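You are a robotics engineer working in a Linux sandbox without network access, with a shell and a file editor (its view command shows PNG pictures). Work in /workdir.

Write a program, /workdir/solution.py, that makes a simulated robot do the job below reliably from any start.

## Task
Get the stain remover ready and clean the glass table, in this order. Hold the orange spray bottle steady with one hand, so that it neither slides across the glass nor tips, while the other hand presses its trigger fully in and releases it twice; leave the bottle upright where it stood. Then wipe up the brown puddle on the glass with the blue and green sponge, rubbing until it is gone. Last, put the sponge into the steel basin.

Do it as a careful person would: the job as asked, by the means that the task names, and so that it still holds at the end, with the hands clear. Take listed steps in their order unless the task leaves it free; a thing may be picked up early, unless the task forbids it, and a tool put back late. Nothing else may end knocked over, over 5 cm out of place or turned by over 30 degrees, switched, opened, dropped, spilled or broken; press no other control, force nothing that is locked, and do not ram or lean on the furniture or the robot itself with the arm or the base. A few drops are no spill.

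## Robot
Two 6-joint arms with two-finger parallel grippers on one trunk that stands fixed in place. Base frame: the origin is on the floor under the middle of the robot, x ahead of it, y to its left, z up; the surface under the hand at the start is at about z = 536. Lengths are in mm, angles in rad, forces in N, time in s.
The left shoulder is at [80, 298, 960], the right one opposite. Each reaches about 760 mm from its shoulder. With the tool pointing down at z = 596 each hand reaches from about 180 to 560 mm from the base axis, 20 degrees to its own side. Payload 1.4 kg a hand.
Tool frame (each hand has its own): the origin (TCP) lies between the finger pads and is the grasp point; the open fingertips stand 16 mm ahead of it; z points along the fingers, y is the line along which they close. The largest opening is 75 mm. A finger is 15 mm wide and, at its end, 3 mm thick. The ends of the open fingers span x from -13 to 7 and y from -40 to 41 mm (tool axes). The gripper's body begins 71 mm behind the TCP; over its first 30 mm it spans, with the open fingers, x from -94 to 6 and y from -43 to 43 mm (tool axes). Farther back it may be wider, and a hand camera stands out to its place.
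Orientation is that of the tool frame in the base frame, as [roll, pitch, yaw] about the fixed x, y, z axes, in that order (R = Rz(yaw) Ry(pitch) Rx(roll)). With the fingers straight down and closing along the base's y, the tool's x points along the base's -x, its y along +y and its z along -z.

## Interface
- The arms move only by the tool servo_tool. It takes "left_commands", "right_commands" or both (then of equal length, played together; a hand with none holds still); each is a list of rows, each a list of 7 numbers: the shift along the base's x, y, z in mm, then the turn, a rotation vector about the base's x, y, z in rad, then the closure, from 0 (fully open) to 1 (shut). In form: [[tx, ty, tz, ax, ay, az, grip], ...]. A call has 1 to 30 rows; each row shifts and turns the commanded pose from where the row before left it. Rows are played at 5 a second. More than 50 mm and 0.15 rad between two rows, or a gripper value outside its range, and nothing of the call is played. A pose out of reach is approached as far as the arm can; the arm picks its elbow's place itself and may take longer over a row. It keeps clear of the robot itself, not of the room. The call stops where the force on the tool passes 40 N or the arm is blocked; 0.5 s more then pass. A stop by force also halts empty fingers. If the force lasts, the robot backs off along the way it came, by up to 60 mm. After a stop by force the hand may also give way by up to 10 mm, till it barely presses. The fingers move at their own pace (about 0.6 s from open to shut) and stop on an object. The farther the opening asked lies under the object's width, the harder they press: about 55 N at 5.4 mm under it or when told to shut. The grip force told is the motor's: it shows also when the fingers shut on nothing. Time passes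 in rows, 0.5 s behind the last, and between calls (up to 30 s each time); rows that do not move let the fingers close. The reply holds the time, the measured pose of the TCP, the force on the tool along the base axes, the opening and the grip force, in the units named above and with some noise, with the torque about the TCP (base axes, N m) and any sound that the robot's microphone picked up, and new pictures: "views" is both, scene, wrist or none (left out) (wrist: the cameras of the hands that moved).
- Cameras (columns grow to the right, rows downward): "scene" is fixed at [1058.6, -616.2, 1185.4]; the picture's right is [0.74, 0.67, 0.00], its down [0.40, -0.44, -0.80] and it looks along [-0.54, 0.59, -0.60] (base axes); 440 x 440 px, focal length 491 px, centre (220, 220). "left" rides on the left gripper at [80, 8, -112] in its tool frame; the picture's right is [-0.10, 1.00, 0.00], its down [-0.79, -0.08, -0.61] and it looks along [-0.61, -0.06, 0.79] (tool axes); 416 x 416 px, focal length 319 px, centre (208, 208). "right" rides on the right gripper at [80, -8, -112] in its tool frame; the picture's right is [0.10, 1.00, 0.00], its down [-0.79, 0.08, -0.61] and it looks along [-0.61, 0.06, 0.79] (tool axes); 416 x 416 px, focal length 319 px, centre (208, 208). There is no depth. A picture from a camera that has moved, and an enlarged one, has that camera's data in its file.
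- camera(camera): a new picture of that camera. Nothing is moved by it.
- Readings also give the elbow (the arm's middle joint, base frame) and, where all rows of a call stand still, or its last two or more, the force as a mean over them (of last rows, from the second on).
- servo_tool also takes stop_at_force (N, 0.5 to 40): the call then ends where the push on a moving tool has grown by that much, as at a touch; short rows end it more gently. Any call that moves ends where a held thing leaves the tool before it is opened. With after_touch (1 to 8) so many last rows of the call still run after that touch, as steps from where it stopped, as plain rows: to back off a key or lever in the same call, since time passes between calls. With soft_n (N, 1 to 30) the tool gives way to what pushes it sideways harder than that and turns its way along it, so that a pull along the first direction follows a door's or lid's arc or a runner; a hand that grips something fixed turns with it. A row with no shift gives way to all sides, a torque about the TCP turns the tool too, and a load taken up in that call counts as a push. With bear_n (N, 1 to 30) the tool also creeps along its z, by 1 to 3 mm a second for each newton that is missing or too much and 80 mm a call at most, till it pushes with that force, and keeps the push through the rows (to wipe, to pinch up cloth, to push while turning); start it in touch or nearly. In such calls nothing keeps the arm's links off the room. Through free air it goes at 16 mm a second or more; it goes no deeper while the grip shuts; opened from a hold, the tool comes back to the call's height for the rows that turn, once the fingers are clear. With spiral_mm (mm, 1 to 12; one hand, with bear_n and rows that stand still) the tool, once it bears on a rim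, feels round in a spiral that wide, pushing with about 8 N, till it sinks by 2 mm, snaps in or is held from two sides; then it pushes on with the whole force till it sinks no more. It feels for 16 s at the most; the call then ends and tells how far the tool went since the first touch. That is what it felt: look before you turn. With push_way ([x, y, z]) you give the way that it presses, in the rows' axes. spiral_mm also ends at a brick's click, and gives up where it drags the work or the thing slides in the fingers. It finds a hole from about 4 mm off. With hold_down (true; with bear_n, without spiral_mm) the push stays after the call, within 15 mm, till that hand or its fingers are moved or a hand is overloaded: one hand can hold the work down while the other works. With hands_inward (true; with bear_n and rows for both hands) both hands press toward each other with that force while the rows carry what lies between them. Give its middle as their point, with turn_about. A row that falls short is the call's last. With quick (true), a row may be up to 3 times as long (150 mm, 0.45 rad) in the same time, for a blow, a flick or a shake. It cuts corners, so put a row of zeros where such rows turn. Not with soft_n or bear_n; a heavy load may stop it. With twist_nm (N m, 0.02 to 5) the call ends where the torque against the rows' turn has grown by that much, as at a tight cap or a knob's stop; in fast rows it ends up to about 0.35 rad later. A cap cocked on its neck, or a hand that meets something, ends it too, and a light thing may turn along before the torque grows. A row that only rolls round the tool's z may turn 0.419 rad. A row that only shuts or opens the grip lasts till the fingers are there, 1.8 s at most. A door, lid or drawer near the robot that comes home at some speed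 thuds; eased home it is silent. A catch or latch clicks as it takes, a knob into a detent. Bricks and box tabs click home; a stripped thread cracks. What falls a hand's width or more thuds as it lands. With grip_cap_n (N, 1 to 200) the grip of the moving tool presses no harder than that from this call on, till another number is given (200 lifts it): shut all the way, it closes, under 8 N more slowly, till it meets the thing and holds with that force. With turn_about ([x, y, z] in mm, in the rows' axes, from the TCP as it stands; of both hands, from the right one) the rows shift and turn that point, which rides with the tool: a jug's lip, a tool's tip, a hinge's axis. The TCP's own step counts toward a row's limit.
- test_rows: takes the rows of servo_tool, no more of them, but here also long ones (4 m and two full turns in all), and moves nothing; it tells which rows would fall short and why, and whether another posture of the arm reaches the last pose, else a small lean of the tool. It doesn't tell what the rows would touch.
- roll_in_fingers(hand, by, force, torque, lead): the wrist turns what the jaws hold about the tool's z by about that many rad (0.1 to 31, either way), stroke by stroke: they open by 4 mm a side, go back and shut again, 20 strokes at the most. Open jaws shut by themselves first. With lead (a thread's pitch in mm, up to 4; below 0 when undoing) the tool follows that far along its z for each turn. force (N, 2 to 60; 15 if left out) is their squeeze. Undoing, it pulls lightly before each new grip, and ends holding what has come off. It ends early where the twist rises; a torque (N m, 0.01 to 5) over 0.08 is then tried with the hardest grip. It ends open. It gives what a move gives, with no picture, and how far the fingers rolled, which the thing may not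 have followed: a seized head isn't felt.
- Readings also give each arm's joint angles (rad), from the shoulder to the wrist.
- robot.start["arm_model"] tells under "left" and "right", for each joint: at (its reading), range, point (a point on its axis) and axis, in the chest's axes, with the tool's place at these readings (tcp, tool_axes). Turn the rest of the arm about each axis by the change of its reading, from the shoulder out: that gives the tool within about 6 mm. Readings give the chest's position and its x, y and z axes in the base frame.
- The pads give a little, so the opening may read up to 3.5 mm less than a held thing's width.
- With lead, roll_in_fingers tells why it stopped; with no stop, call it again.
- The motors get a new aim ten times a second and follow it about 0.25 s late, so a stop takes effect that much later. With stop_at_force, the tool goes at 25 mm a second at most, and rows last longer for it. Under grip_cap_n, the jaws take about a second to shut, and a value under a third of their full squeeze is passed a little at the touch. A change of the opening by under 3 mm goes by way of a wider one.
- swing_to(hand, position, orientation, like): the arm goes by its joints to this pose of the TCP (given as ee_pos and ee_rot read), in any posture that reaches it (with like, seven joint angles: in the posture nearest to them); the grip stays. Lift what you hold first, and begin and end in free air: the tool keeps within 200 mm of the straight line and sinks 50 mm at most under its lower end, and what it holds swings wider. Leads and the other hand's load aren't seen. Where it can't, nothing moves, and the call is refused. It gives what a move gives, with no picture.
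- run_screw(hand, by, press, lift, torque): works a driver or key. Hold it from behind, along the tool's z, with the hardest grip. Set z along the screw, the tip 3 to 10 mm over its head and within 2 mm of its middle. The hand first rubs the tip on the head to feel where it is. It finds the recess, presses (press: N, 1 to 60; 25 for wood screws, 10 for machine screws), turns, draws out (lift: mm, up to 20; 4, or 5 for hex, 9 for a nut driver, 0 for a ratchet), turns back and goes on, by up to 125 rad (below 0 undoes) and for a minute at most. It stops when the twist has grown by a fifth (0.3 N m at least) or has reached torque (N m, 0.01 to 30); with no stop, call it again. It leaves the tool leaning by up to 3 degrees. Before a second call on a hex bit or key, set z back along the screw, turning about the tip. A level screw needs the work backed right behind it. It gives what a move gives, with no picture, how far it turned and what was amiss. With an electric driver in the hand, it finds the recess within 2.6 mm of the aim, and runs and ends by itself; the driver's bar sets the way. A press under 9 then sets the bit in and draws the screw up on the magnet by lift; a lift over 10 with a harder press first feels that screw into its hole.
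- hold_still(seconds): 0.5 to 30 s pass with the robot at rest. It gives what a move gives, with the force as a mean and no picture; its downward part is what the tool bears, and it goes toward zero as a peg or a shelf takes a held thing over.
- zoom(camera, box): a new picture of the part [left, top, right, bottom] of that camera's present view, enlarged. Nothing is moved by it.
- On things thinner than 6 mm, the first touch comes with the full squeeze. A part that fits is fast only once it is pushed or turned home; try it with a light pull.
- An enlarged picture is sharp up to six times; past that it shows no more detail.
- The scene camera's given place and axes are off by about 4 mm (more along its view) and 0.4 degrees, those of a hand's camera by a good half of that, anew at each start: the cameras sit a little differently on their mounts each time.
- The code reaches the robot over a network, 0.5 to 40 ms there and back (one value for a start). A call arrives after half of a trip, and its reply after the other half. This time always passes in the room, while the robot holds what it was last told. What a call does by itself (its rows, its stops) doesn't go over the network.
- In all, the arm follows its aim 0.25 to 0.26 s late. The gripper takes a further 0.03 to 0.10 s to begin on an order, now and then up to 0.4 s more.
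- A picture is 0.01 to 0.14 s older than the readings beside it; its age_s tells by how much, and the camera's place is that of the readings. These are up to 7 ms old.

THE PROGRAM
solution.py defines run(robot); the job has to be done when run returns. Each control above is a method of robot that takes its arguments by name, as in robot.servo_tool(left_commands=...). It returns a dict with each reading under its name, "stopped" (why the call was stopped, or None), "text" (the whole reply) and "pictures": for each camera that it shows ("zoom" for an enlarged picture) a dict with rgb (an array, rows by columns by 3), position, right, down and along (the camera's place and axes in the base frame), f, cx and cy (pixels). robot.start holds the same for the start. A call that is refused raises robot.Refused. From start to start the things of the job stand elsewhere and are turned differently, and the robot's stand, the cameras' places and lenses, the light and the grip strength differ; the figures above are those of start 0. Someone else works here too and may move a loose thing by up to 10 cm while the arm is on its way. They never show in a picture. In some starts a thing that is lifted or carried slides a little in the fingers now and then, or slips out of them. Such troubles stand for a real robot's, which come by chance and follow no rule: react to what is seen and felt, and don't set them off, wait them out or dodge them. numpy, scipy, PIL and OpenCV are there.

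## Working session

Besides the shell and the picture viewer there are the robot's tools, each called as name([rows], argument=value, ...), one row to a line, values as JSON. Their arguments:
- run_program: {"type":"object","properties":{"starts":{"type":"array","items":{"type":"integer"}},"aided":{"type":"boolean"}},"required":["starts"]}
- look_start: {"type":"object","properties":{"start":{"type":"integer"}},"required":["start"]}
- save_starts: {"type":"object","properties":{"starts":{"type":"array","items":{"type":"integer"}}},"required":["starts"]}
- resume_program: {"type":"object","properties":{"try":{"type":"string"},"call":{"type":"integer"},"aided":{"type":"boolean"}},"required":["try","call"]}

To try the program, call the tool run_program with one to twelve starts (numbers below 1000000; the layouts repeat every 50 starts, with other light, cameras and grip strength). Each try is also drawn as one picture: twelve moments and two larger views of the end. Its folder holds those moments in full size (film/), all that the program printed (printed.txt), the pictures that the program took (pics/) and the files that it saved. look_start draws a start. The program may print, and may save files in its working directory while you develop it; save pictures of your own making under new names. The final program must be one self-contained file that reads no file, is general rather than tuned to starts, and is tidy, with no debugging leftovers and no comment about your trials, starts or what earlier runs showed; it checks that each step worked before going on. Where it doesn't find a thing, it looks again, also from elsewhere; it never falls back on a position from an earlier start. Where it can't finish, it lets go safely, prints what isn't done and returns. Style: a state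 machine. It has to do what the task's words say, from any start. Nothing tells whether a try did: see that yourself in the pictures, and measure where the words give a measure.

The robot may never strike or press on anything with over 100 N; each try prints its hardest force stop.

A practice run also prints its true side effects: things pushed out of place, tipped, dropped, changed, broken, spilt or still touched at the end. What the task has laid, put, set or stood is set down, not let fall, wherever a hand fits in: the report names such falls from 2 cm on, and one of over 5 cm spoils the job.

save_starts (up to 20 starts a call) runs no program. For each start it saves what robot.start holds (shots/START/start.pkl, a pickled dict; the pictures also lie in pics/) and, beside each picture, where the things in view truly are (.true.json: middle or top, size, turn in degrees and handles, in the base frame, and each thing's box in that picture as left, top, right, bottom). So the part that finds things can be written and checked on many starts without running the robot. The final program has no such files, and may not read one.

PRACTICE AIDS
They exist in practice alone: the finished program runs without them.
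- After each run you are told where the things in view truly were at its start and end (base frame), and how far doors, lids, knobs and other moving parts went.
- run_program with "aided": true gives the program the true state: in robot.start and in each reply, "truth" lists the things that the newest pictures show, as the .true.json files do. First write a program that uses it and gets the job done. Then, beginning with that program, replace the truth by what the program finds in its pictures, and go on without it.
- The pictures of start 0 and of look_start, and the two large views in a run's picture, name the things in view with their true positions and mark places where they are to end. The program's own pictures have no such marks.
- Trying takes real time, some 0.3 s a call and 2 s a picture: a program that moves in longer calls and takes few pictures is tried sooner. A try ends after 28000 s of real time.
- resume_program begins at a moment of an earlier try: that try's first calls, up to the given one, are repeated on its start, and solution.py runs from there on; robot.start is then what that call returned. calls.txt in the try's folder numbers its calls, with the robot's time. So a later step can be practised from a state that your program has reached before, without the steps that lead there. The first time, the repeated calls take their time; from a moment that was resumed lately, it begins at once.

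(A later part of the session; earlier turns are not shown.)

```bash
cd /workdir; cat src/30_vision* src/40_finding*
```

```text
# --------------------------------------------------------------------------- pictures

class Camera:
    """A pinhole camera; its place has the picture's right, its down and the line of sight as axes."""

    def __init__(self, picture):
        axes = np.array([picture["right"], picture["down"], picture["along"]], float).T
        self.place = pose(axes, picture["position"])
        self.focal = picture["f"]
        self.centre = np.array([picture["cx"], picture["cy"]], float)
        self.size = np.array(np.shape(picture["rgb"])[1::-1])

    @property
    def origin(self):
        return self.place[:3, 3]

    @property
    def axes(self):
        return self.place[:3, :3].T

    def depth(self, points):
        return (np.asarray(points, float) - self.origin) @ self.axes[2]

    def project(self, points):
        local = (np.asarray(points, float) - self.origin) @ self.axes.T
        return self.centre + self.focal * local[..., :2] / np.maximum(local[..., 2:], 1.0)

    def on_level(self, pixel, height):
        ray = np.append((pixel - self.centre) / self.focal, 1.0) @ self.axes
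        return self.origin + ray * (height - self.origin[2]) / ray[2]

    def would_show(self, points, balls):
        pixels = self.project(points)
        return ((pixels > 12) & (pixels < self.size - 12)).all(1) & unblocked(self.origin, points, balls)


class View(Camera):
    """One picture with its camera, fixed or on a hand; `seen` is zero where something known hides the room."""

    def __init__(self, picture, fixed=False):
        super().__init__(picture)
        self.fixed = fixed
        self.colour = cv2.GaussianBlur(np.asarray(picture["rgb"], np.float32), (0, 0), 0.8)
        self.seen = np.ones(self.colour.shape[:2], np.float32)
        red, green, blue = cv2.split(self.colour)
        self.tints = {
            "orange": ramp(excess(red, green), 0.10, 0.22),
            "blue-green": ramp(excess(np.maximum(green, blue), red), 0.09, 0.20),
            "dark": 4 * ramp(-np.log(red + green + blue + 30), -7.0, -3.4),
        }

    def shows(self, points):
        return (self.sample(self.seen, self.project(points)) > 0.99) & (self.depth(points) > 20)

    def sample(self, image, pixels):
        """The image at these pixels (any array of pairs); zero outside it."""
        flat = (np.asarray(pixels).reshape(-1, 2) - 0.5).astype(np.float32)
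        count, width = len(flat), 1024
        grid = np.resize(flat, (count // width + 1, width, 2))
        values = cv2.remap(image, grid, None, cv2.INTER_LINEAR).reshape(-1, *image.shape[2:])
        return values[:count].reshape(np.shape(pixels)[:-1] + image.shape[2:])

    def hull(self, points):
        pixels = self.project(points)
        index = cv2.convexHull(pixels.astype(np.float32), returnPoints=False)[:, 0]
        return index, pixels[index]

    def paint(self, canvas, points, value):
        corners = np.clip(self.hull(points)[1] - 0.5, -20000, 20000)
        cv2.fillConvexPoly(canvas, np.round(corners * 16).astype(np.int32), value, cv2.LINE_8, 4)

    def hide(self, place, solids, margin):
        """Marks what these convex solids cover, and a margin (rad) around it, as not seen."""
        hidden = np.zeros(self.seen.shape, np.uint8)
        for corners in solids:
            if self.depth(apply(place, corners)).min() > 5:
                self.paint(hidden, apply(place, corners), 1)
        self.seen[grown(hidden, margin * self.focal) > 0] = 0

    def hide_balls(self, balls):
        for *centre, radius in balls:
            depth = self.depth(centre)
            if depth > radius + 5:
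                pixel = np.round(self.project(centre)).astype(int)
                cv2.circle(self.seen, tuple(map(int, pixel)), int(self.focal * (radius + 4) / depth), 0, -1)


def grown(mask, radius):
    return cv2.dilate(mask, disc(radius))


def disc(radius):
    return cv2.getStructuringElement(cv2.MORPH_ELLIPSE, (2 * int(radius) + 1,) * 2)


def excess(first, second):
    return (first - second) / (first + second + 12)


def ramp(values, low, high):
    return np.clip((values - low) / (high - low), 0, 1).astype(np.float32)


def hand_solids(opening):
    """Convex pieces of the fingers and the palm, in the tool frame."""
    levels = [(16, -5, 0, 3), (-20, -35, 2, 8), (-40, -55, 3, 17), (-58, -94, 4, 27), (-72, -94, 4, 27)]
    solids = [np.array([(x, s * (opening / 2 + y), z) for z, far, inner, outer in pair
                        for x in (far, 7) for y in (inner, outer)], float)
              for pair in itertools.pairwise(levels) for s in (-1, 1)]
    return solids + [np.array(list(itertools.product((-94, 7), (-66, 66), (-64, -92))), float)]


# --------------------------------------------------------------------------- shapes and their fit

def ring(z, a, b, power=2.0, count=32):
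    steps = np.linspace(0, 2 * np.pi, count, endpoint=False)
    cos, sin = np.cos(steps), np.sin(steps)
    return np.column_stack([a * np.sign(cos) * np.abs(cos) ** (2 / power),
                            b * np.sign(sin) * np.abs(sin) ** (2 / power), np.full(count, float(z))])


def tube(radius, low, high):
    return np.vstack([ring(low, radius, radius, count=24), ring(high, radius, radius, count=24)])


def slab(profile, half_width):
    return np.array([(x, y, z) for x, z in profile for y in (-half_width, half_width)], float)


def rounded_slab(profile, half_width, radius):
    profile = np.array(profile, float)
    edges = np.roll(profile, -1, 0) - profile
    after = np.column_stack([-edges[:, 1], edges[:, 0]]) / np.linalg.norm(edges, axis=1)[:, None]
    after *= np.sign((profile.mean(0) - profile[0]) @ after[0])
    before = np.roll(after, 1, 0)
    inward = (after + before) / (1 + (after * before).sum(1))[:, None]
    return np.vstack([slab(profile + a * radius * inward, half_width - b * radius)
                      for a, b in ((0, 1), (0.3, 0.3), (1, 0))])


@dataclass
class Shape:
    """A thing as convex parts (tinted or not, corners), standing on its origin.

    `girths` are (half width surely inside, half width surely outside, height) and `period` is the turn after
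    which it looks the same. The first `lower` parts lie behind the untinted ones when it is seen from above.
    """

    parts: list
    tint: str
    middle: tuple
    balls: np.ndarray = None
    girths: tuple = ()
    period: float = 2 * np.pi
    lower: int = 0

    @property
    def solids(self):
        return [corners for _, corners in self.parts]

    @property
    def size(self):
        return np.ptp(np.vstack(self.solids), axis=0)


def bottle_shape():
    """The spray bottle, with its nozzle toward +x."""
    body = np.vstack([ring(0, 39, 24.4, 2.6), ring(3.5, 40.8, 25.9, 2.6), ring(74, 40.8, 25.9, 2.6),
                      ring(83.5, 39.5, 23, 2.7), ring(126.5, 17.5, 16.6, 2.3), ring(136.3, 13.5, 13.5)])
    orange = [body, tube(13.5, 135, 163), tube(16.4, 161.7, 179.5), tube(11.2, 179, 195),
              slab([(44, 206), (57.5, 206), (57.5, 220.6), (44, 220.6)], 7.4),
              slab([(30, 202), (39.4, 202), (46.6, 174.5), (39.7, 174.5)], 6.1),
              slab([(38.5, 155), (43.6, 155), (46.6, 174.5), (39.7, 174.5)], 6.1)]
    crown = [(-19.7, 188.7), (-32, 213.1), (-23.7, 220.1)]
    head = [rounded_slab(crown + [(43.5, 223.7), (43.5, 202.4), (14.2, 192.8)], 12, 2.6),
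            rounded_slab([(-19.7, 188.7), (-33.8, 178.4), (-40.1, 183.6)] + crown[1:], 12, 2.6)]
    balls = [(x, 0, z, 29) for x in (-15, 15) for z in (18, 45, 72)]
    balls += [(0, 0, 102, 29), (0, 0, 135, 17), (0, 0, 168, 18), (42, 0, 165, 11), (38, 0, 190, 12),
              (-30, 0, 192, 16), (-18, 0, 208, 18), (5, 0, 208, 19), (28, 0, 211, 18), (48, 0, 213, 13)]
    return Shape([(True, part) for part in orange] + [(False, part) for part in head],
                 "orange", (0, 0, 150), np.array(balls, float),
                 girths=((18, 55, 10), (18, 55, 50), (16, 52, 80), (12, 45, 100), (8, 36, 120), (6, 30, 145)), lower=3)


def block(length, width, height):
    """The sponge, lying on a face of this length and width."""
    corner = np.linspace(0, np.pi / 2, 5)
    solid = np.array([(a * (length / 2 - 7 + radius * np.cos(t)), b * (width / 2 - 7 + radius * np.sin(t)), z)
                      for z, radius in ((0, 6), (2, 7), (height - 2, 7), (height, 6))
                      for a in (-1, 1) for b in (-1, 1) for t in corner])
    balls = list(itertools.product(*(np.linspace(15 - size / 2, size / 2 - 15, round(size / 30)) + shift
                                     for size, shift in ((length, 0), (width, 0), (height, height / 2))), [19]))
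    return Shape([(True, solid)], "blue-green", (0, 0, height / 2), np.array(balls, float),
                 girths=tuple((width / 3, 66, z) for z in (0, height / 2, height)), period=np.pi)


def fingers_shape(opening):
    """The ends of both fingers, in the tool frame."""
    levels = [(14.9, -3.1, 6, 0, 2.1), (13, -6.9, 7, 0, 2.3), (-8, -25.1, 7, 0.6, 5.8), (-28, -42, 7, 2, 12.1)]
    return Shape([(True, np.array([(x, s * (opening / 2 + y), z) for z, far, near, inner, outer in pair
                                   for x in (far, near) for y in (inner, outer)], float))
                  for pair in itertools.pairwise(levels) for s in (-1, 1)], "dark", (0, 0, 0))


BOTTLE = bottle_shape()
SPONGES = [block(90, 60, 32), block(90, 32, 60)]
BASIN_RADIUS, BASIN_HEIGHT, BASIN_FLOOR = 120.0, 77.0, 3.0
BASIN = Shape([(False, np.vstack([ring(0, 88, 88), ring(BASIN_HEIGHT, 125, 125)]))], "dark", (0, 0, BASIN_HEIGHT),
              np.array([(*point, 9) for z, radius in ((BASIN_HEIGHT - 6, 116), (48, 106), (22, 94))
                        for point in ring(z, radius, radius, count=36)]))


@dataclass
class Thing:
    shape: Shape
    place: np.ndarray

    @property
    def middle(self):
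        return apply(self.place, self.shape.middle)

    @property
    def balls(self):
        return placed(self.place, self.shape.balls)


def silhouette(view, place, parts):
    mask = np.zeros(view.seen.shape, np.uint8)
    for _, corners in parts:
        view.paint(mask, apply(place, corners), 1)
    return mask.astype(np.float32)


def outline(shape, view, place, spacing=4.0):
    """Points of the shape (own frame) on its visible outline, their normals in the picture, and their kind.

    The kind is 1 where the tint lies inside, -1 where it lies outside and 0 for an edge without it.
    """
    points, normals, tinted = [], [], []
    for tint, corners in shape.parts:
        index, pixels = view.hull(apply(place, corners))
        edges = np.roll(pixels, -1, 0) - pixels
        lengths = np.linalg.norm(edges, axis=1) + 1e-9
        marks = np.concatenate([[0], np.cumsum(lengths)])
        along = np.arange(spacing / 2, marks[-1], max(spacing, marks[-1] / 400))
        k = np.searchsorted(marks, along, "right") - 1
        share = ((along - marks[k]) / lengths[k])[:, None]
        points.append(corners[index[k]] * (1 - share) + corners[np.roll(index, -1)[k]] * share)
        normals.append(np.column_stack([edges[k, 1], -edges[k, 0]]) / lengths[k, None])
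        tinted.append(np.full(len(k), tint))
    points, normals, tinted = np.vstack(points), np.vstack(normals), np.concatenate(tinted)
    probes = view.project(apply(place, points))[:, None] + np.array([-4, 2.5, 5])[:, None] * normals[:, None]

    def beside(parts):
        return view.sample(silhouette(view, place, parts), probes[:, 1:])

    keep, kinds = beside(shape.parts).max(1) < 0.3, tinted.astype(int)
    lower, upper = shape.parts[:shape.lower], shape.parts[shape.lower:]
    if lower and apply(np.linalg.inv(place), view.origin)[2] > points[:, 2].max():
        over = ~tinted & (beside(lower).min(1) > 0.7) & (beside(upper).max(1) < 0.3)
        keep, kinds[over] = keep | over, -1
    keep &= view.sample(view.seen, probes).min(1) > 0.99
    return points[keep], normals[keep], kinds[keep]


def find_edges(view, tint, pixels, normals, kinds, reach):
    """How far along each normal the picture's edge lies, and how sure that is."""
    steps = np.arange(-reach - 2, reach + 2.1, 0.5)
    line = pixels[:, None] + steps[None, :, None] * normals[:, None]
    tone, colour = view.sample(view.tints[tint], line), view.sample(view.colour, line)
    seen = view.sample(view.seen, line) > 0.99
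    contrast = np.linalg.norm(colour[:, 2:-6] - colour[:, 6:-2], axis=2) / 60
    drop = np.clip(kinds[:, None] * (tone[:, :-8] - tone[:, 8:]), 0, 1) * np.sqrt(contrast)
    strength = np.where(kinds[:, None] != 0, drop, contrast) * (seen[:, :-8] & seen[:, 8:])
    strength *= np.exp(-0.5 * (steps[4:-4] / reach) ** 2)
    best = strength.max(1)
    return steps[4:-4][strength.argmax(1)], np.clip(2 * best, 0, 1) * (best > 0.08)


def fit_shape(shape, view, guess, spread, reaches=(20, 14, 10, 7, 5, 4, 3, 3)):
    """Moves the guess till the shape's outline lies on the picture's edges.

    `spread` tells how far the guess may be off: three shifts (mm) and three turns (rad).
    Gives the place and the share of the tinted outline that was found there.
    """
    pivot = apply(guess, shape.middle)
    state = np.zeros(6)

    def moved(change):
        rotation = turn(change[3:])
        return pose(rotation, pivot + change[:3] - rotation @ pivot) @ guess

    found = 0.0
    for reach in reaches:
        place = moved(state * spread)
        points, normals, kinds = outline(shape, view, place)
        tinted = kinds != 0
        if tinted.sum() < 15:
            return guess, 0.0
        pixels = view.project(apply(place, points))
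        offsets, weights = find_edges(view, shape.tint, pixels, normals, kinds, reach)
        found = float(np.mean(((np.abs(offsets) < 2) & (weights > 0))[tinted]))
        weights = weights * np.where(tinted, 1.0, 0.7 * (reach <= 10))
        targets, scale = pixels + offsets[:, None] * normals, max(1.0, reach / 4)

        def misfit(trial):
            error = ((view.project(apply(moved(trial * spread), points)) - targets) * normals).sum(1) / scale
            return np.concatenate([0.5 * weights * error / (1 + error ** 2) ** 0.4, trial])

        state = least_squares(misfit, state, max_nfev=8).x
    return moved(state * spread), found


def slide_onto(shape, view, guess, reach):
    """The guess shifted across the view, by up to `reach` pixels, onto the shape's tint."""
    small = 2
    mask = silhouette(view, guess, [part for part in shape.parts if part[0]])
    pattern = mask - 0.6 * cv2.dilate(mask, np.ones((25, 25), np.uint8)) * (1 - mask)
    image = (view.tints[shape.tint] - 0.25) * view.seen
    pattern, image = (cv2.resize(a, None, fx=1 / small, fy=1 / small, interpolation=cv2.INTER_AREA)
                      for a in (pattern, image))
    pad = int(reach / small)
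    scores = cv2.matchTemplate(cv2.copyMakeBorder(image, pad, pad, pad, pad, cv2.BORDER_CONSTANT), pattern,
                               cv2.TM_CCORR)
    offset = (np.array(cv2.minMaxLoc(scores)[3]) - pad) * small
    depth = view.depth(apply(guess, shape.middle))
    return shifted(guess, offset * depth / view.focal @ view.axes[:2])


# --------------------------------------------------------------------------- finding things

AREA = np.array([[150.0, -560.0], [900.0, 600.0]])


def level_grid(height, step):
    """Points over the work area, as rows along y and columns along x."""
    xs, ys = np.meshgrid(*(np.arange(low, high, step) for low, high in AREA.T))
    return np.dstack([xs, ys, np.full(xs.shape, height)])


def peaks(scores, points, count, apart):
    """The best points that lie at least so far apart, with their scores."""
    scores, points = scores.ravel().copy(), points.reshape(-1, 3)
    for _ in range(count):
        best = scores.argmax()
        yield points[best], float(scores[best])
        scores[np.linalg.norm(points - points[best], axis=1) < apart] = -np.inf


def likely_spots(shape, view):
    """Places on the table where a patch of the shape's tint and size stands out."""
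    grid = level_grid(TABLE_Z, 8.0)
    sideways = np.cross(grid - view.origin, UP)
    sideways /= np.linalg.norm(sideways, axis=2, keepdims=True) + 1e-9

    def tint(marks):
        points = np.stack([grid + side * sideways + height * UP for side, height in marks])
        return view.sample(view.tints[shape.tint] * view.seen, view.project(points)).mean(0)

    inside = [(side * near, height) for near, _, height in shape.girths for side in (-1, 0, 1)]
    outside = [(side * far, height) for _, far, height in shape.girths for side in (-1, 1)]
    return [spot for spot, score in peaks(tint(inside) - tint(outside), grid, 3, 70) if score > 0.25]


def cover(shape, view, place):
    """How well the tinted parts and the tint close to them cover each other, from 0 to 1."""
    mask = silhouette(view, place, [part for part in shape.parts if part[0]])
    grow = 2 * int(15 * view.focal / max(view.depth(place[:3, 3]), 50)) + 1
    near = cv2.dilate(mask, np.ones((grow, grow), np.uint8)) * view.seen
    tint = view.tints[shape.tint]
    whole = np.maximum(tint, mask) * near + 0.3 * mask * (1 - view.seen)
    return float((tint * mask * near).sum() / whole.sum().clip(1))


def fit_on_table(shape, view, spot):
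    """The shape as it best stands near the spot, and how well it fits there."""
    guesses = []
    for yaw in np.arange(0, shape.period, np.pi / 8):
        guess = standing(*spot[:2], yaw)
        reach = 35 * view.focal / view.depth(guess[:3, 3])
        middle = apply(slide_onto(shape, view, guess, reach), shape.middle)
        guesses.append(standing(*view.on_level(view.project(middle), TABLE_Z + shape.middle[2])[:2], yaw))
    guesses.sort(key=lambda guess: -cover(shape, view, guess))
    spread = np.array([12, 12, 4, 0.005, 0.005, 0.3] if view.fixed else [12, 12, 11, 0.07, 0.07, 0.3])
    fits = [fit_shape(shape, view, guess, spread, (14, 10, 7, 5, 4, 3)) for guess in guesses[:len(guesses) // 3 + 1]]
    place, score = max(((place, (found + cover(shape, view, place)) / 2) for place, found in fits), key=last)
    return Thing(shape, levelled(place, place[:3, 3] if view.fixed else view.origin)), score


def find_rim(view):
    """The basin, and how well the part of its rim that is in view shows."""
    step = 2.0
    grid = level_grid(TABLE_Z + BASIN_HEIGHT, step)
    image = np.log(view.sample(view.colour.mean(2), view.project(grid)) + 12)
    seen = cv2.erode(view.shows(grid).astype(np.float32), disc(2))
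    slope = (cv2.Sobel(image, cv2.CV_32F, 1, 0) + 1j * cv2.Sobel(image, cv2.CV_32F, 0, 1)) / 8
    edges = seen * slope ** 2 / (np.abs(slope) ** 2 + 0.012 ** 2)
    span = np.arange(-BASIN_RADIUS - 12, BASIN_RADIUS + 12.1, step)
    offsets = span[None, :] + 1j * span[:, None]
    band = np.exp(-0.5 * ((np.abs(offsets) - BASIN_RADIUS) / 2.5) ** 2)
    radial = band * np.exp(2j * np.angle(offsets))

    def along_rim(values, weights):
        return cv2.filter2D(values.astype(np.float32), -1, (weights / band.sum()).astype(np.float32),
                            borderType=cv2.BORDER_CONSTANT)

    scores = along_rim(edges.real, radial.real) + along_rim(edges.imag, radial.imag)
    middle, score = next(peaks(scores / np.maximum(along_rim(seen, band), 0.5), grid, 1, 0))
    return Thing(BASIN, standing(*middle[:2], 0)), score


def shows_sponge_in(basin, view):
    """Whether a good part of the sponge shows within the basin's rim."""
    inside = np.zeros(view.seen.shape, np.uint8)
    view.paint(inside, apply(basin.place, ring(BASIN_HEIGHT, BASIN_RADIUS - 10, BASIN_RADIUS - 10)), 1)
    pixel = view.depth(basin.place[:3, 3]) / view.focal
    return ((view.tints["blue-green"] > 0.8) * view.seen * inside).sum() * pixel ** 2 > 1200


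class Stains:
    """A map of the table's level, put together from several views: what has been seen, and how brown it is."""

    CELL, FAINT, STRONG = 2.0, 0.2, 0.36
    GRID = level_grid(TABLE_Z, CELL)

    def __init__(self):
        self.seen = np.zeros(self.GRID.shape[:2], bool)
        self.tone = np.zeros(self.seen.shape)

    def add(self, view):
        rays = self.GRID - view.origin
        seen = self.widened(view.shows(self.GRID) & (-rays[..., 2] > 0.4 * np.linalg.norm(rays, axis=2)), -2)
        red, _, blue = cv2.split(view.sample(view.colour, view.project(self.GRID)))
        tone = cv2.GaussianBlur(np.log((red + 8) / (blue + 8)), (0, 0), 0.7)
        glass = seen & (np.abs(tone) < 0.25)
        if glass.any():
            fresh = seen & ~self.widened(self.seen, -6)
            self.tone[fresh] = np.maximum(self.tone, tone - np.median(tone[glass]))[fresh]
            self.seen |= seen

    def widened(self, cells, by):
        change = cv2.dilate if by > 0 else cv2.erode
        return change(cells.astype(np.uint8), disc(abs(by) / self.CELL)) > 0

    def patches(self, cells, least_area):
        count, labels, stats, _ = cv2.connectedComponentsWithStats(cells.astype(np.uint8))
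        return [labels == k for k in range(1, count) if stats[k, cv2.CC_STAT_AREA] * self.CELL ** 2 >= least_area]

    def puddle(self):
        """The thickest compact brown patch with clean glass around it (or None), and whether it is a whole puddle."""
        def thickness(patch):
            return cv2.distanceTransform(patch.astype(np.uint8), cv2.DIST_L2, 3).max() * self.CELL

        def stands_alone(patch):
            around = self.tone[self.widened(patch, 24) & ~self.widened(patch, 8) & self.seen]
            return np.ptp(self.GRID[patch], axis=0).max() < 180 and (around > 0.15).sum() < 0.15 * around.size

        def is_whole(patch):
            return thickness(patch) > 25 and self.seen[self.widened(patch, 4) & ~patch].mean() > 0.85

        filled = self.widened(self.widened(self.tone > self.STRONG, 4), -4)
        patch = max(filter(stands_alone, self.patches(filled, 200)), key=thickness, default=None)
        return patch, patch is not None and is_whole(patch)

    def remains(self, region):
        """The points of the clearly brown patches that lie mostly in the region."""
        patches = [patch for patch in self.patches((self.tone > self.FAINT) & self.widened(region, 70), 8)
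                   if region[patch].mean() > 0.6 and self.tone[patch].max() > self.STRONG]
        return self.GRID[np.any([np.zeros_like(region), *patches], axis=0)]
```

```bash
cd /workdir; cat src/50_motion* src/60_grasps*
```

```text
# --------------------------------------------------------------------------- moving

class Setback(Exception):
    """A step did not work out; it may be tried again."""


@dataclass
class Load:
    """What a hand holds, and the tool's pose in that thing's frame."""

    shape: Shape
    grasp: np.ndarray

    @property
    def balls(self):
        return placed(np.linalg.inv(self.grasp), self.shape.balls)


class Hand:
    """Drives one arm and its camera.

    The joints stick, so each is aimed past its goal by its slack. The tool lies off its reading by `twist` and
    `shift`, which the camera measures; all poses given to a hand or told by it have that error taken out.
    """

    SLACK = np.array([4.5, 13.5, 7.0, 6.0, 5.0, 5.0]) / 1000

    def __init__(self, rig, name):
        self.rig, self.name = rig, name
        self.arm = Arm(rig.robot.start, name)
        self.command, self.closure, self.bias = self.reported, 0.0, np.zeros(6)
        self.twist, self.shift = np.eye(3), np.zeros(3)
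        self.load, self.tried = None, []
        self.camera = Camera(rig.robot.start["pictures"][name])
        self.mount = np.linalg.inv(self.reported) @ self.camera.place
        self.mount_errors = [(np.zeros(3), 0.01)]

    @property
    def reported(self):
        reading = self.rig.reading
        return pose(Rotation.from_euler("xyz", reading[self.name + "_ee_rot"]).as_matrix(),
                    reading[self.name + "_ee_pos"])

    @property
    def tool(self):
        return pose(self.twist @ self.reported[:3, :3], self.reported[:3, 3] + self.shift)

    @property
    def q(self):
        return np.array(self.rig.reading[self.name + "_joint angles"])[JOINTS]

    @property
    def opening(self):
        return self.rig.reading[self.name + "_opening"]

    @property
    def squeeze(self):
        return self.rig.reading[self.name + "_grip_force"]

    @property
    def cargo(self):
        return None if self.load is None else self.load.balls

    def holds(self):
        return self.squeeze > 3 and self.opening > held_width(self.load.shape) - 6

    def balls(self):
        return self.arm.balls(self.q, self.opening, self.cargo) + [*self.shift, 0]

    def play(self, aims, closures, **options):
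        """Commands these tool poses, as the robot reads them, one a row."""
        rows = []
        for aim, closure in zip(aims, closures):
            shift, rotation = aim[:3, 3] - self.command[:3, 3], turn_between(self.command, aim)
            count = int(max(np.linalg.norm(shift) / 48, np.linalg.norm(rotation) / 0.145)) + 1
            rows += [np.round([*shift / count, *rotation / count, closure], 6).tolist()] * count
            self.command, self.closure = aim, closure
        for first in range(0, len(rows), 30):
            reply = self.rig.call("servo_tool", **{self.name + "_commands": rows[first:first + 30]}, **options)
            if reply["stopped"]:
                self.command, self.bias = self.reported, np.zeros(6)
                raise Setback(f"the {self.name} arm {reply['stopped']}")

    def follow(self, path, closures=None, touching=False, **options):
        """Takes the arm through these joint angles, one set a row; in free air it learns how each joint sags."""
        aim, last, way = self.arm.solve(self.command)[0], self.q, np.zeros(6)
        aims = []
        for q in path:
            moves = np.abs(q - last) > 0.0012
            way = np.where(moves, np.sign(q - last), way)
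            last = np.where(moves, q, last)
            aim = np.clip(np.where(moves, q + self.bias + way * self.SLACK, aim), self.arm.low, self.arm.high)
            aims.append(self.arm.tool(aim))
        self.play(aims, closures or [self.closure] * len(aims), **options)
        if not touching:
            lag = aim - self.q - way * self.SLACK
            self.bias = np.clip(np.where(way != 0, 0.3 * self.bias + 0.7 * lag, self.bias), -0.03, 0.03)

    def joints_for(self, tool):
        q = self.arm.nearest(pose(self.twist.T @ tool[:3, :3], tool[:3, 3] - self.shift))
        if q is None:
            raise Setback(f"the {self.name} arm does not reach there")
        return q

    def glide(self, goal, step=10.0, tolerance=None, touching=False):
        """Moves in a straight line and, with a tolerance (mm), corrects till it is there."""
        begin = self.tool
        count = int(max(distance(begin, goal) / step, angle(begin, goal) / 0.1)) + 1
        path = [self.joints_for(between(begin, goal, k / count)) for k in range(1, count + 1)]
        self.follow(path, touching=touching)
        for _ in range(4 if tolerance else 0):
            aim = self.arm.tool(path[-1])
            if distance(self.reported, aim) < tolerance and angle(self.reported, aim) < 0.015 * tolerance:
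                break
            self.follow(path[-1:])

    def withdraw(self, offset):
        """Moves straight by the offset, or by as much of it as the arm reaches."""
        for share in (1.0, 0.7, 0.4):
            if self.arm.nearest(shifted(self.reported, share * offset)) is not None:
                self.glide(shifted(self.tool, share * offset))
                return

    def route(self, goal, obstacles):
        try:
            end = self.joints_for(goal)
        except Setback:
            return None
        return plan_route(self.arm, self.q, end, obstacles - [*self.shift, 0], self.opening, self.cargo)

    def can_travel(self, goal, obstacles):
        return bool(self.route(goal, np.vstack([obstacles, self.rig.other(self).balls()])))

    def travel(self, goal, obstacles):
        """Moves to the goal on a route that keeps clear of the obstacles and the other arm."""
        path = self.route(goal, np.vstack([obstacles, self.rig.other(self).balls()]))
        if path is None:
            raise Setback(f"the {self.name} arm has no free route")
        self.follow(path[1:-3:2] + path[-3:])

    def rest(self):
        """Aims each joint where it is, so that its friction holds it either way."""
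        self.play([self.arm.tool(self.q + self.bias)], [self.closure])

    def set_jaws(self, opening, force=None):
        options, rows = ({}, 3) if force is None else ({"grip_cap_n": force}, 7)
        self.play([self.command] * rows, [closure_for(opening)] * rows, **options)

    def check_mount(self, picture):
        """Notes how far the open fingers show from where the camera's stated place puts them."""
        view, tool = View(picture), self.reported
        view.seen[int(view.project(apply(tool, (7, 0, -22)))[1]):] = 0
        spread = np.array([3, 3, 3, 0.001, 0.001, 0.001])
        place, found = fit_shape(fingers_shape(self.opening), view, tool, spread, (10, 6, 4, 3))
        self.mount_errors.append((apply(np.linalg.inv(tool), place[:3, 3]), found ** 4))

    def eye_at(self, tool):
        errors, weights = zip(*self.mount_errors)
        return tool @ shifted(self.mount, -np.average(errors, 0, weights))

    def look(self):
        picture = self.rig.picture("camera", camera=self.name)
        if self.opening > OPEN - 3 and len(self.mount_errors) < 6:
            self.check_mount(picture)
        view = View(picture)
        view.place = self.eye_at(self.tool)
        view.hide(self.tool, hand_solids(self.opening), 0.02)
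        view.hide_balls(self.rig.other(self).balls())
        if self.load:
            view.hide(self.tool @ np.linalg.inv(self.load.grasp), self.load.shape.solids, 0.04)
        return view

    def recognise(self, shape, guess, view=None, roughly=True):
        """The place at which the hand sees a thing, of which it has a rough or a close guess."""
        view = view or self.look()
        if roughly:
            spread = np.array([15, 15, 15, 0.07, 0.07, 0.1])
            place, found = fit_shape(shape, view, slide_onto(shape, view, guess, 70), spread)
        else:
            place, found = fit_shape(shape, view, guess, np.array([3, 3, 3, 0.02, 0.02, 0.02]), (12, 8, 5, 4, 3, 3))
        if found + cover(shape, view, place) < 1.15:
            raise Setback(f"the {self.name} hand does not see the {shape.tint} thing where it was")
        return place

    def correct(self, seen, place):
        """Takes the hand to lie so that a thing which shows at `seen` is at `place`."""
        tool = place @ np.linalg.inv(seen) @ self.tool
        self.twist, self.shift = tool[:3, :3] @ self.reported[:3, :3].T, tool[:3, 3] - self.reported[:3, 3]

    def forget_error(self):
        self.twist, self.shift = np.eye(3), np.zeros(3)

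    def level_on(self, seen):
        """Corrects the hand's lean and height by a thing that stands on the table, and gives the thing's place."""
        place = levelled(seen, self.tool[:3, 3])
        self.correct(seen, place)
        return place


def closure_for(opening):
    return float(np.clip(1 - opening / OPEN, 0, 1))


class Rig:
    """The robot with its newest readings."""

    def __init__(self, robot):
        self.robot = robot
        self.reading = dict(robot.start)
        self.camera = Camera(robot.start["pictures"]["scene"])
        self.left, self.right = Hand(self, "left"), Hand(self, "right")
        self.hands = (self.left, self.right)

    def other(self, hand):
        return self.right if hand is self.left else self.left

    def call(self, control, **arguments):
        try:
            reply = getattr(self.robot, control)(**arguments)
        except self.robot.Refused as refusal:
            raise Setback(f"{control} was refused: {refusal}") from refusal
        self.reading.update(reply)
        return reply

    def picture(self, control, **arguments):
        return next(iter(self.call(control, **arguments)["pictures"].values()))

    def look(self, around=None, radius=0.0):
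        """The scene camera's view, or its part within the radius of a point, without what the arms hide."""
        if around is None:
            picture = self.picture("camera", camera="scene")
        else:
            half = np.clip(radius * self.camera.focal / self.camera.depth(around), 30, self.camera.size.min() / 2)
            middle = np.clip(self.camera.project(around), half, self.camera.size - half)
            picture = self.picture("zoom", camera="scene", box=[*(middle - half).tolist(), *(middle + half).tolist()])
        view = View(picture, fixed=True)
        for hand in self.hands:
            view.hide_balls(hand.balls() + [0, 0, 0, 6])
        return view


# --------------------------------------------------------------------------- grasps on the bottle

HEAD_WIDTH = 24.0
TRIGGER_PIVOT, TRIGGER_TURN = np.array([34.5, 0, 203]), np.radians(20)
TRIGGER_FACE = np.array([(12.1 - drop / 6.5, y, -28.5 - drop) for drop in (0, 6.5, 13, 19.5) for y in (-6, 0, 6)])
HOLD_STANDOFF, PINCH_STANDOFF = 50.0, 45.0


@dataclass
class Grasp:
    """A tool pose in a thing's own frame, and how good it is (higher is better)."""

    tool: np.ndarray
    merit: float


@dataclass
class Pinch(Grasp):
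    """A grasp round trigger and neck: its way toward the trigger, and its widths before and after the press."""

    across: np.ndarray
    released: float
    pressed: float


def head_holds():
    """Holds across the spray head, from above, from behind or from the front."""
    for degrees, flip, ahead in itertools.product(range(-90, 91, 10), (1, -1), (-17, -6, 5, 17, 30)):
        if flip * degrees <= 10:
            pitch = np.radians(degrees)
            z = np.sin(pitch) * X - np.cos(pitch) * UP
            x = flip * (np.cos(pitch) * X + np.sin(pitch) * UP)
            spot = np.array([ahead, 0, 209 + ahead / 8]) - 5 * z
            yield Grasp(pose(tool_axes(z, x), spot), -abs(flip * degrees + 15) / 50 - abs(ahead + degrees / 10) / 15)


def pad_margin(points):
    """How far these points (tool frame) lie inside the outline of a finger's face."""
    x, z = points[..., 0], points[..., 2]
    return np.minimum(np.minimum(16 - z, 7 - x), (x + 5 + 0.83 * (16 - z)) / 1.3)


def finger_rims():
    """Points (tool frame) along the edges of the finger on the +y side, when it is shut."""
    return np.array([(x, np.interp(z, (-40, -20, 16), thickness), z) for z in range(16, -40, -5)
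                     for x in (7, -5 - 0.83 * (16 - z)) for thickness in ((3, 2, 0), (17, 8, 3))])


def seat_pinch(axes, across, walls):
    """Where fingers with these axes cover trigger and neck and have the most room to head and shoulder."""
    spots = np.array([height * UP - depth * axes[:, 2] for height in range(141, 169, 3) for depth in range(-2, 15, 2)])
    back = -across * (1, 1, 0) / np.hypot(*across[:2])
    neck = np.array([back * (16.4 if z > 161 else 13.5) + z * UP for z in range(142, 180, 4)])

    def touch(points, way):
        margins = pad_margin((points - spots[:, None]) @ axes)
        covered = margins >= np.minimum(-3, margins.max(1, keepdims=True))
        return margins.max(1), np.where(covered, (points - spots[:, None]) @ way, -np.inf).max(1)

    def room(middles, openings):
        rims = [(finger_rims() * (1, s, 1) + s * openings[:, None, None] / 2 * Y) @ axes.T for s in (-1, 1)]
        points = np.concatenate(rims, 1) + (spots + middles[:, None] * across)[:, None]
        return np.min([(points @ wall[:, :3].T + wall[:, 3]).max(2).min(1) for wall in walls], 0)

    on_neck, rear = touch(neck, -across)
    on_trigger, front = touch(TRIGGER_PIVOT + TRIGGER_FACE, across)
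    on_pressed, pressed = touch(TRIGGER_PIVOT + TRIGGER_FACE @ turn(TRIGGER_TURN * Y).T, across)
    merits = np.min([on_neck - 1, on_trigger, on_pressed, room((front - rear) / 2, front + rear),
                     room((front - rear) / 2, np.full(len(spots), OPEN)), room((pressed - rear) / 2, pressed + rear)], 0)
    k = merits.argmax()
    return Pinch(pose(axes, spots[k] + (front[k] - rear[k]) / 2 * across), min(merits[k], 7.5),
                 across, front[k] + rear[k], pressed[k] + rear[k])


@functools.cache
def trigger_pinches():
    """Pinches from either side, with one finger before the trigger and one behind the neck."""
    body, nozzle, head, tail = (BOTTLE.solids[k] for k in (0, 4, -2, -1))
    walls = [np.unique(ConvexHull(solid).equations.round(2), axis=0)
             for solid in (body[body[:, 2] > 100], nozzle, head, tail)]
    pinches, mirror = [], np.diag([1, -1, 1])
    for camera, slope, swing, roll in itertools.product((1, -1), range(-8, 41, 8), range(-20, 37, 7), (-10, 0, 10)):
        turned = Rotation.from_euler("yxz", [-roll, slope, -swing], degrees=True).as_matrix()
        pinch = seat_pinch(turned @ tool_axes(-Y, camera * UP), turned @ X, walls)
        if pinch.merit > 1.5:
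            pinch.merit -= abs(roll) / 10 + max(0, abs(swing) - 15) / 6 + abs(slope) / 30
            twin = pose(mirror @ pinch.tool[:3, :3] @ mirror, mirror @ pinch.tool[:3, 3])
            pinches += [pinch, replace(pinch, tool=twin, across=mirror @ pinch.across)]
    return pinches


def reachable(hand, grasps, place, standoff, opening, obstacles, least_room=0.04):
    """The grasps that this hand can approach and take, best first, each with its balls and its score."""
    result = []
    for grasp in grasps:
        tool = place @ grasp.tool
        q, room = hand.arm.solve(tool)
        if room > least_room and hand.arm.solve(backed(tool, standoff))[1] > least_room - 0.02:
            balls = hand.arm.balls(q, opening)
            swept = np.vstack([balls[4:], balls[4:] - [*standoff * tool[:3, 2], 0]])
            gap = min(clearances(swept, obstacles).min(), gaps(balls[:4], obstacles).min())
            if gap > 12:
                crossing = max(0.0, q[0] - 0.8)
                repeats = sum(distance(tool, old) < 30 and angle(tool, old) < 0.25 for old in hand.tried)
                score = grasp.merit + 15 * min(room, 0.2) + 0.08 * min(gap, 35) - 8 * crossing - 4 * repeats
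                result.append((grasp, balls, score))
    return sorted(result, key=last, reverse=True)


def plan_pumping(rig, bottle, obstacles):
    """Ways to share the work, best first: (holding hand, hold, pressing hand, pinch)."""
    for least_room, least_gap in ((0.04, 7), (0.015, 4)):
        plans = []
        for holder in rig.hands:
            presser = rig.other(holder)
            holds = reachable(holder, head_holds(), bottle, HOLD_STANDOFF, HEAD_WIDTH, obstacles, least_room)
            pinches = reachable(presser, trigger_pinches(), bottle, PINCH_STANDOFF, OPEN, obstacles, least_room)
            for (hold, first, a), (pinch, second, b) in itertools.product(holds, pinches):
                gap = gaps(first, second).min()
                if gap > least_gap:
                    plans.append((holder, hold, presser, pinch, a + b + 0.2 * min(gap, 22)))
        yield from (plan[:-1] for plan in sorted(plans, key=last, reverse=True))
```

```bash
cd /workdir; cat src/62_sponge* src/65_scout*
```

```text
# --------------------------------------------------------------------------- plans for the sponge

SPONGE_STANDOFF, LIFT, OVER_RIM = 45.0, 45.0, BASIN_HEIGHT + 35.0


@dataclass
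class Squeeze(Grasp):
    """A grasp on the sponge, and its load once that has settled between the pads; one kind gives one load."""

    load: Load
    kind: tuple


def sponge_grasps(shape, leans=(0, -8, 8, -15, 15)):
    """Grasps from above across the sponge's width. For more reach they tilt, lean or lie off its middle."""
    tips = np.array(list(itertools.product((-5, 7), (-40, 40), [16])))
    for flip, tilt, back, lean in itertools.product((1, -1), range(-40, 21, 10), (-15, 0, 20), leans):
        upright = turn(np.radians(flip * tilt) * Y) @ tool_axes(-UP, -flip * X)
        axes = turn(np.radians(lean) * X) @ upright
        x, y, _ = axes @ (4, 0, -5) - flip * back * X
        z = shape.size[2] - 27 - (tips @ axes.T)[:, 2].min()
        yield Squeeze(pose(axes, (x, y, z)), -abs(tilt) / 12 - abs(lean) / 2 - abs(back) / 12,
                      Load(shape, pose(upright, (x, 0, z))), (tilt, back))


def held_width(shape):
    """The opening at which the fingers hold the soft sponge without crushing it."""
    return 0.62 * shape.size[1]


def zigzag(low, high):
    """Strokes to and fro along y, lane by lane, that take the sponge over this rectangle."""
    inset = min(15.0, (high[0] - low[0]) / 2)
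    lanes = np.linspace(low[0] + inset, high[0] - inset, int((high[0] - low[0] - 2 * inset) / 30) + 2)
    stroke = np.linspace(low[1] - 15, high[1] + 15, int((high[1] - low[1] + 30) / 12) + 2)
    return np.array([(x, y, 0) for x in lanes for y in (*stroke, *stroke[::-1])])


def kept_clear(shifts, balls, obstacles, margin):
    """The shifts of these balls, each drawn toward the freest one till it keeps the margin; None if none does."""
    contacts = (obstacles[None] - balls[:, None] * (1, 1, 1, -1)).reshape(-1, 4)
    contacts = contacts[np.linalg.norm(contacts[:, :3], axis=1) - contacts[:, 3] < 180]

    def room(points):
        return (cdist(points, contacts[:, :3]) - contacts[:, 3]).min(1, initial=np.inf)

    anchor = shifts[room(shifts).argmax()]
    steps = anchor + np.linspace(0, 1, 51)[:, None, None] * (shifts - anchor)
    free = np.logical_and.accumulate([room(step) > margin for step in steps]).sum(0)
    return steps[free - 1, np.arange(len(shifts))] if free.all() else None


def plan_wipe(hand, load, points, obstacles, margin):
    """Tool poses that rub the sponge over these points, which of the points they cover, and a score; or None."""
    plans = []
    for yaw in np.radians(range(0, 360, 15)):
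        frame = standing(*points.mean(0)[:2], yaw)
        tool = frame @ load.grasp
        q, room = hand.arm.solve(tool)
        if room < 0.1:
            continue
        local = apply(np.linalg.inv(frame), points)
        balls = hand.arm.balls(q, held_width(load.shape), load.balls - [0, 0, 0, 10])
        shifts = kept_clear(zigzag(local.min(0), local.max(0)) @ frame[:3, :3].T, balls, obstacles, margin)
        if shifts is None:
            continue
        tools = [shifted(tool, shift) for shift in shifts]
        if all(hand.arm.solve(raised(tool, height))[1] > 0.03 for tool in tools[::3] for height in (-15, LIFT)):
            offsets = np.abs(local[:, None] - shifts @ frame[:3, :3])[..., :2]
            covered = (offsets < load.shape.size[:2] / 2 - 8).all(2).any(1)
            plans.append((tools, covered, 100 * covered.mean() - abs(q[5])))
    return max(plans, key=last, default=None)


def plan_stowing(hand, load, basin, obstacles):
    """The tool pose that lays the load into the basin, and a score; or None.

    For more reach the load may touch down on one end, or else be let go just over the floor.
    """
    inward = hand.arm.inward(basin.place)
    facing = np.arctan2(inward[1], inward[0]) - heading(load.grasp)
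    ways = []
    for yaw, tip in itertools.product((0, -0.2, 0.2), np.radians(range(-35, 21, 5))):
        axes = turn(tip * np.cross(inward, UP)) @ turn((facing + yaw) * UP)
        lowest = (np.vstack(load.shape.solids) @ axes.T)[:, 2].min()
        for offset, height in itertools.product(range(-12, 61, 12), (0, 10, 20)):
            place = pose(axes, offset * inward + (BASIN_FLOOR - lowest + height) * UP)
            if gaps(placed(place, load.shape.balls), BASIN.balls).min() > 0:
                ways.append(Grasp(place @ load.grasp, -abs(offset) / 25 - 5 * abs(tip) - height / 2))
    options = [(basin.place @ way.tool, score + 0.2 * min(gaps(balls, basin.balls).min(), 30))
               for way, balls, score in reachable(hand, ways, basin.place, 0, OPEN, obstacles)]
    return max((option for option in options if hand.arm.solve(raised(option[0], OVER_RIM))[1] > 0.03),
               key=last, default=None)


def plan_pick(hands, sponge, obstacles, plan_use):
    """The hand and grasp that best serve a use, which `plan_use(hand, load)` plans and scores; or None."""
    options = []
    for hand in hands:
        grasps = reachable(hand, sponge_grasps(sponge.shape), sponge.place, SPONGE_STANDOFF, OPEN, obstacles)
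        kinds = {}
        for grasp, _, score in grasps:
            kinds.setdefault(grasp.kind, (grasp, score))
        for grasp, score in kinds.values():
            use = plan_use(hand, grasp.load)
            if use:
                options.append((hand, grasp, score + last(use)))
    return max(options, key=last, default=None)


def plan_handover(giver, taker, takings, ground, keep_off, obstacles):
    """Places of the sponge, best first, at which the giver can set it down and the taker has one of its takings.

    They lie within the hull of the `ground` points and, if that can be done, away from the `keep_off` points.
    """
    walls = ConvexHull(ground[:, :2]).equations
    spots = level_grid(TABLE_Z, 25.0).reshape(-1, 3)
    spots = spots[(spots[:, :2] @ walls[:, :2].T + walls[:, 2]).max(1) < 0]
    spots = spots[np.max([np.linalg.norm((spots - hand.arm.root)[:, :2], axis=1) for hand in (giver, taker)], 0) < 600]
    options = []
    for spot, yaw in itertools.product(spots, np.radians(range(0, 360, 20))):
        place = standing(*spot[:2], yaw)
        giving = reachable(giver, [Grasp(giver.load.grasp, 0)], place, LIFT, OPEN, obstacles)
        if giving and gaps(placed(place, giver.load.shape.balls), obstacles).min() > 30:
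            taking = reachable(taker, takings, place, SPONGE_STANDOFF, OPEN, obstacles)
            if taking:
                apart = np.linalg.norm(keep_off - spot, axis=1).min()
                options.append((place, last(giving[0]) + last(taking[0]) + min(apart, 70) / 8))
    return [place for place, _ in sorted(options, key=last, reverse=True)]


# --------------------------------------------------------------------------- keeping track of the things

class Scout:
    """Finds the things with the scene camera or, where that fails, with a hand's, and keeps their places."""

    UNKNOWN = np.array([[450.0, 0.0, TABLE_Z + 235 - 5000, 5000.0]])
    LOOKOUTS = 5

    def __init__(self, rig):
        self.rig = rig
        self.bottle = self.basin = self.sponge = None

    def things(self, but=None):
        return [thing for thing in (self.bottle, self.basin, self.sponge) if thing and thing is not but]

    def obstacles(self, but=None):
        """Balls over the things; till bottle and basin are found, one that covers all that may stand there."""
        return np.vstack([thing.balls for thing in self.things(but)]) if self.bottle and self.basin else self.UNKNOWN

    def park(self, hand):
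        hand.forget_error()
        spot = pointing_down((330, 330 * hand.arm.side, 900))
        if distance(hand.tool, spot) > 30:
            hand.travel(spot, self.obstacles())

    def without(self, things, view):
        for thing in filter(None, things):
            view.hide(thing.place, thing.shape.solids, 6 / max(view.depth(thing.middle), 100))
        return view

    def lookouts(self, points):
        """Hands and tool poses above the things, with scores for how many of the points their cameras show."""
        points = points[::len(points) // 80 + 1]
        screens = [thing.balls for thing in self.things()]
        for hand, x, y, yaw, tilt in itertools.product(self.rig.hands, range(240, 561, 80), range(-400, 401, 80),
                                                       (-0.7, 0, 0.7), (-0.3, 0, 0.3)):
            azimuth = np.arctan2(y - hand.arm.root[1], x - hand.arm.root[0])
            tool = pointing_down((x, y, TABLE_Z + 300), azimuth + yaw) @ pose(turn(tilt * Y))
            q, room = hand.arm.solve(tool)
            if room > 0.1 and not any(distance(tool, old) < 100 for old in hand.tried[-2:]):
                balls = np.vstack([hand.arm.balls(q), self.rig.other(hand).balls()])
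                hand.camera.place = hand.eye_at(tool)
                score = hand.camera.would_show(points, np.vstack([balls, *screens])).mean()
                if self.bottle:
                    score *= 1 + hand.camera.would_show(self.bottle.balls[:, :3], balls).mean() ** 4
                yield hand, tool, score - 0.03 * (abs(yaw) + abs(tilt))

    def look_over(self, points):
        """A hand's view of these points. Where the bottle shows in it, that tells how the camera truly lies."""
        for hand, tool, _ in sorted(self.lookouts(points), key=last, reverse=True)[:12]:
            if hand.can_travel(tool, self.obstacles()):
                break
        else:
            raise Setback("no hand has a place to look from")
        hand.tried.append(tool)
        hand.travel(tool, self.obstacles())
        view = hand.look()
        if self.bottle:
            with contextlib.suppress(Setback):
                hand.correct(hand.recognise(BOTTLE, self.bottle.place, view), self.bottle.place)
                view.place = hand.eye_at(hand.tool)
        self.park(hand)
        return view

    def search(self, name, sight, screens):
        """What `sight` finds in the scene view, or else in hand views of the parts that were not seen yet."""
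        area = level_grid(TABLE_Z + 20, 40.0).reshape(-1, 3)
        area = area[(area[:, 0] > 300) & (np.linalg.norm(area[:, :2], axis=1) < 780) & (np.abs(area[:, 1]) < 480)]
        unseen = area
        for attempt in range(1 + self.LOOKOUTS):
            view = self.without(screens, self.look_over(unseen) if attempt else self.rig.look())
            thing = sight(view)
            if thing:
                return thing
            unseen = unseen[~view.shows(unseen)]
            unseen = unseen if len(unseen) > 2 else area
        raise Setback(f"the {name} is not to be seen")

    def sight(self, shapes, view, screens):
        """The thing of one of these shapes that the view shows, or None."""
        for spot in likely_spots(shapes[0], view):
            close = view
            if view.fixed:
                close = self.without(screens, self.rig.look(spot + shapes[0].middle, 70 + shapes[0].size.max() / 2))
            thing, score = max((fit_on_table(shape, close, spot) for shape in shapes), key=last)
            if score > 0.68:
                return thing
        return None

    def sight_bottle(self, view):
        return self.sight([BOTTLE], view, [])

    def sight_sponge(self, view):
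        return self.sight(SPONGES, view, [self.bottle])

    def sight_basin(self, view):
        basin, score = find_rim(view)
        if view.fixed:
            basin, score = find_rim(self.without([self.bottle], self.rig.look(basin.middle, 190)))
        return basin if score > 0.42 else None

    def find_bottle(self):
        self.bottle = self.search("bottle", self.sight_bottle, [])

    def find_basin(self):
        self.basin = self.search("basin", self.sight_basin, [self.bottle])

    def find_sponge(self):
        self.sponge = self.search("sponge", self.sight_sponge, [self.bottle])

    def glance(self):
        """Follows bottle and basin, as far as the scene camera sees them, in case someone has moved them."""
        view = self.rig.look()
        self.bottle = self.sight_bottle(view) or self.bottle
        self.basin = self.sight_basin(self.without([self.bottle], view)) or self.basin

    def find_puddle(self):
        """The table's cells around the puddle, and its points."""
        stains = Stains()
        stains.add(self.without(self.things(), self.rig.look()))
        patch, whole = stains.puddle()
        if patch is not None:
            closer = Stains()
            closer.add(self.without(self.things(), self.rig.look(Stains.GRID[patch].mean(0), 170)))
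            stains = closer if closer.puddle()[1] else stains
        for _ in range(self.LOOKOUTS):
            patch, whole = stains.puddle()
            if whole:
                break
            near = np.linalg.norm(Stains.GRID - self.bottle.place[:3, 3], axis=2) < 330
            wanted = ~stains.seen & (near if patch is None else stains.widened(patch, 90))
            stains.add(self.without(self.things(), self.look_over(Stains.GRID[wanted if wanted.any() else near])))
        patch, whole = stains.puddle()
        if patch is None:
            raise Setback("the puddle is not to be seen")
        region = stains.widened(patch, 20)
        return region, stains.remains(region)

    def find_remains(self, region):
        """The points of the region that are still brown."""
        stains = Stains()
        stains.add(self.without(self.things(), self.rig.look(Stains.GRID[region].mean(0), 170)))
        covered = np.any([cdist(Stains.GRID[region], thing.balls[:, :3]).min(1) < 45 for thing in self.things()], 0)
        for _ in range(2):
            unseen = ~stains.seen[region] & ~covered
            if unseen.mean() > 0.01:
                stains.add(self.without(self.things(), self.look_over(Stains.GRID[region][unseen])))
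        return stains.remains(region)

    def sponge_is_in_basin(self):
        return (shows_sponge_in(self.basin, self.rig.look(self.basin.middle, 190)) or
                shows_sponge_in(self.basin, self.look_over(apply(self.basin.place, ring(30, 50, 50)))))
```

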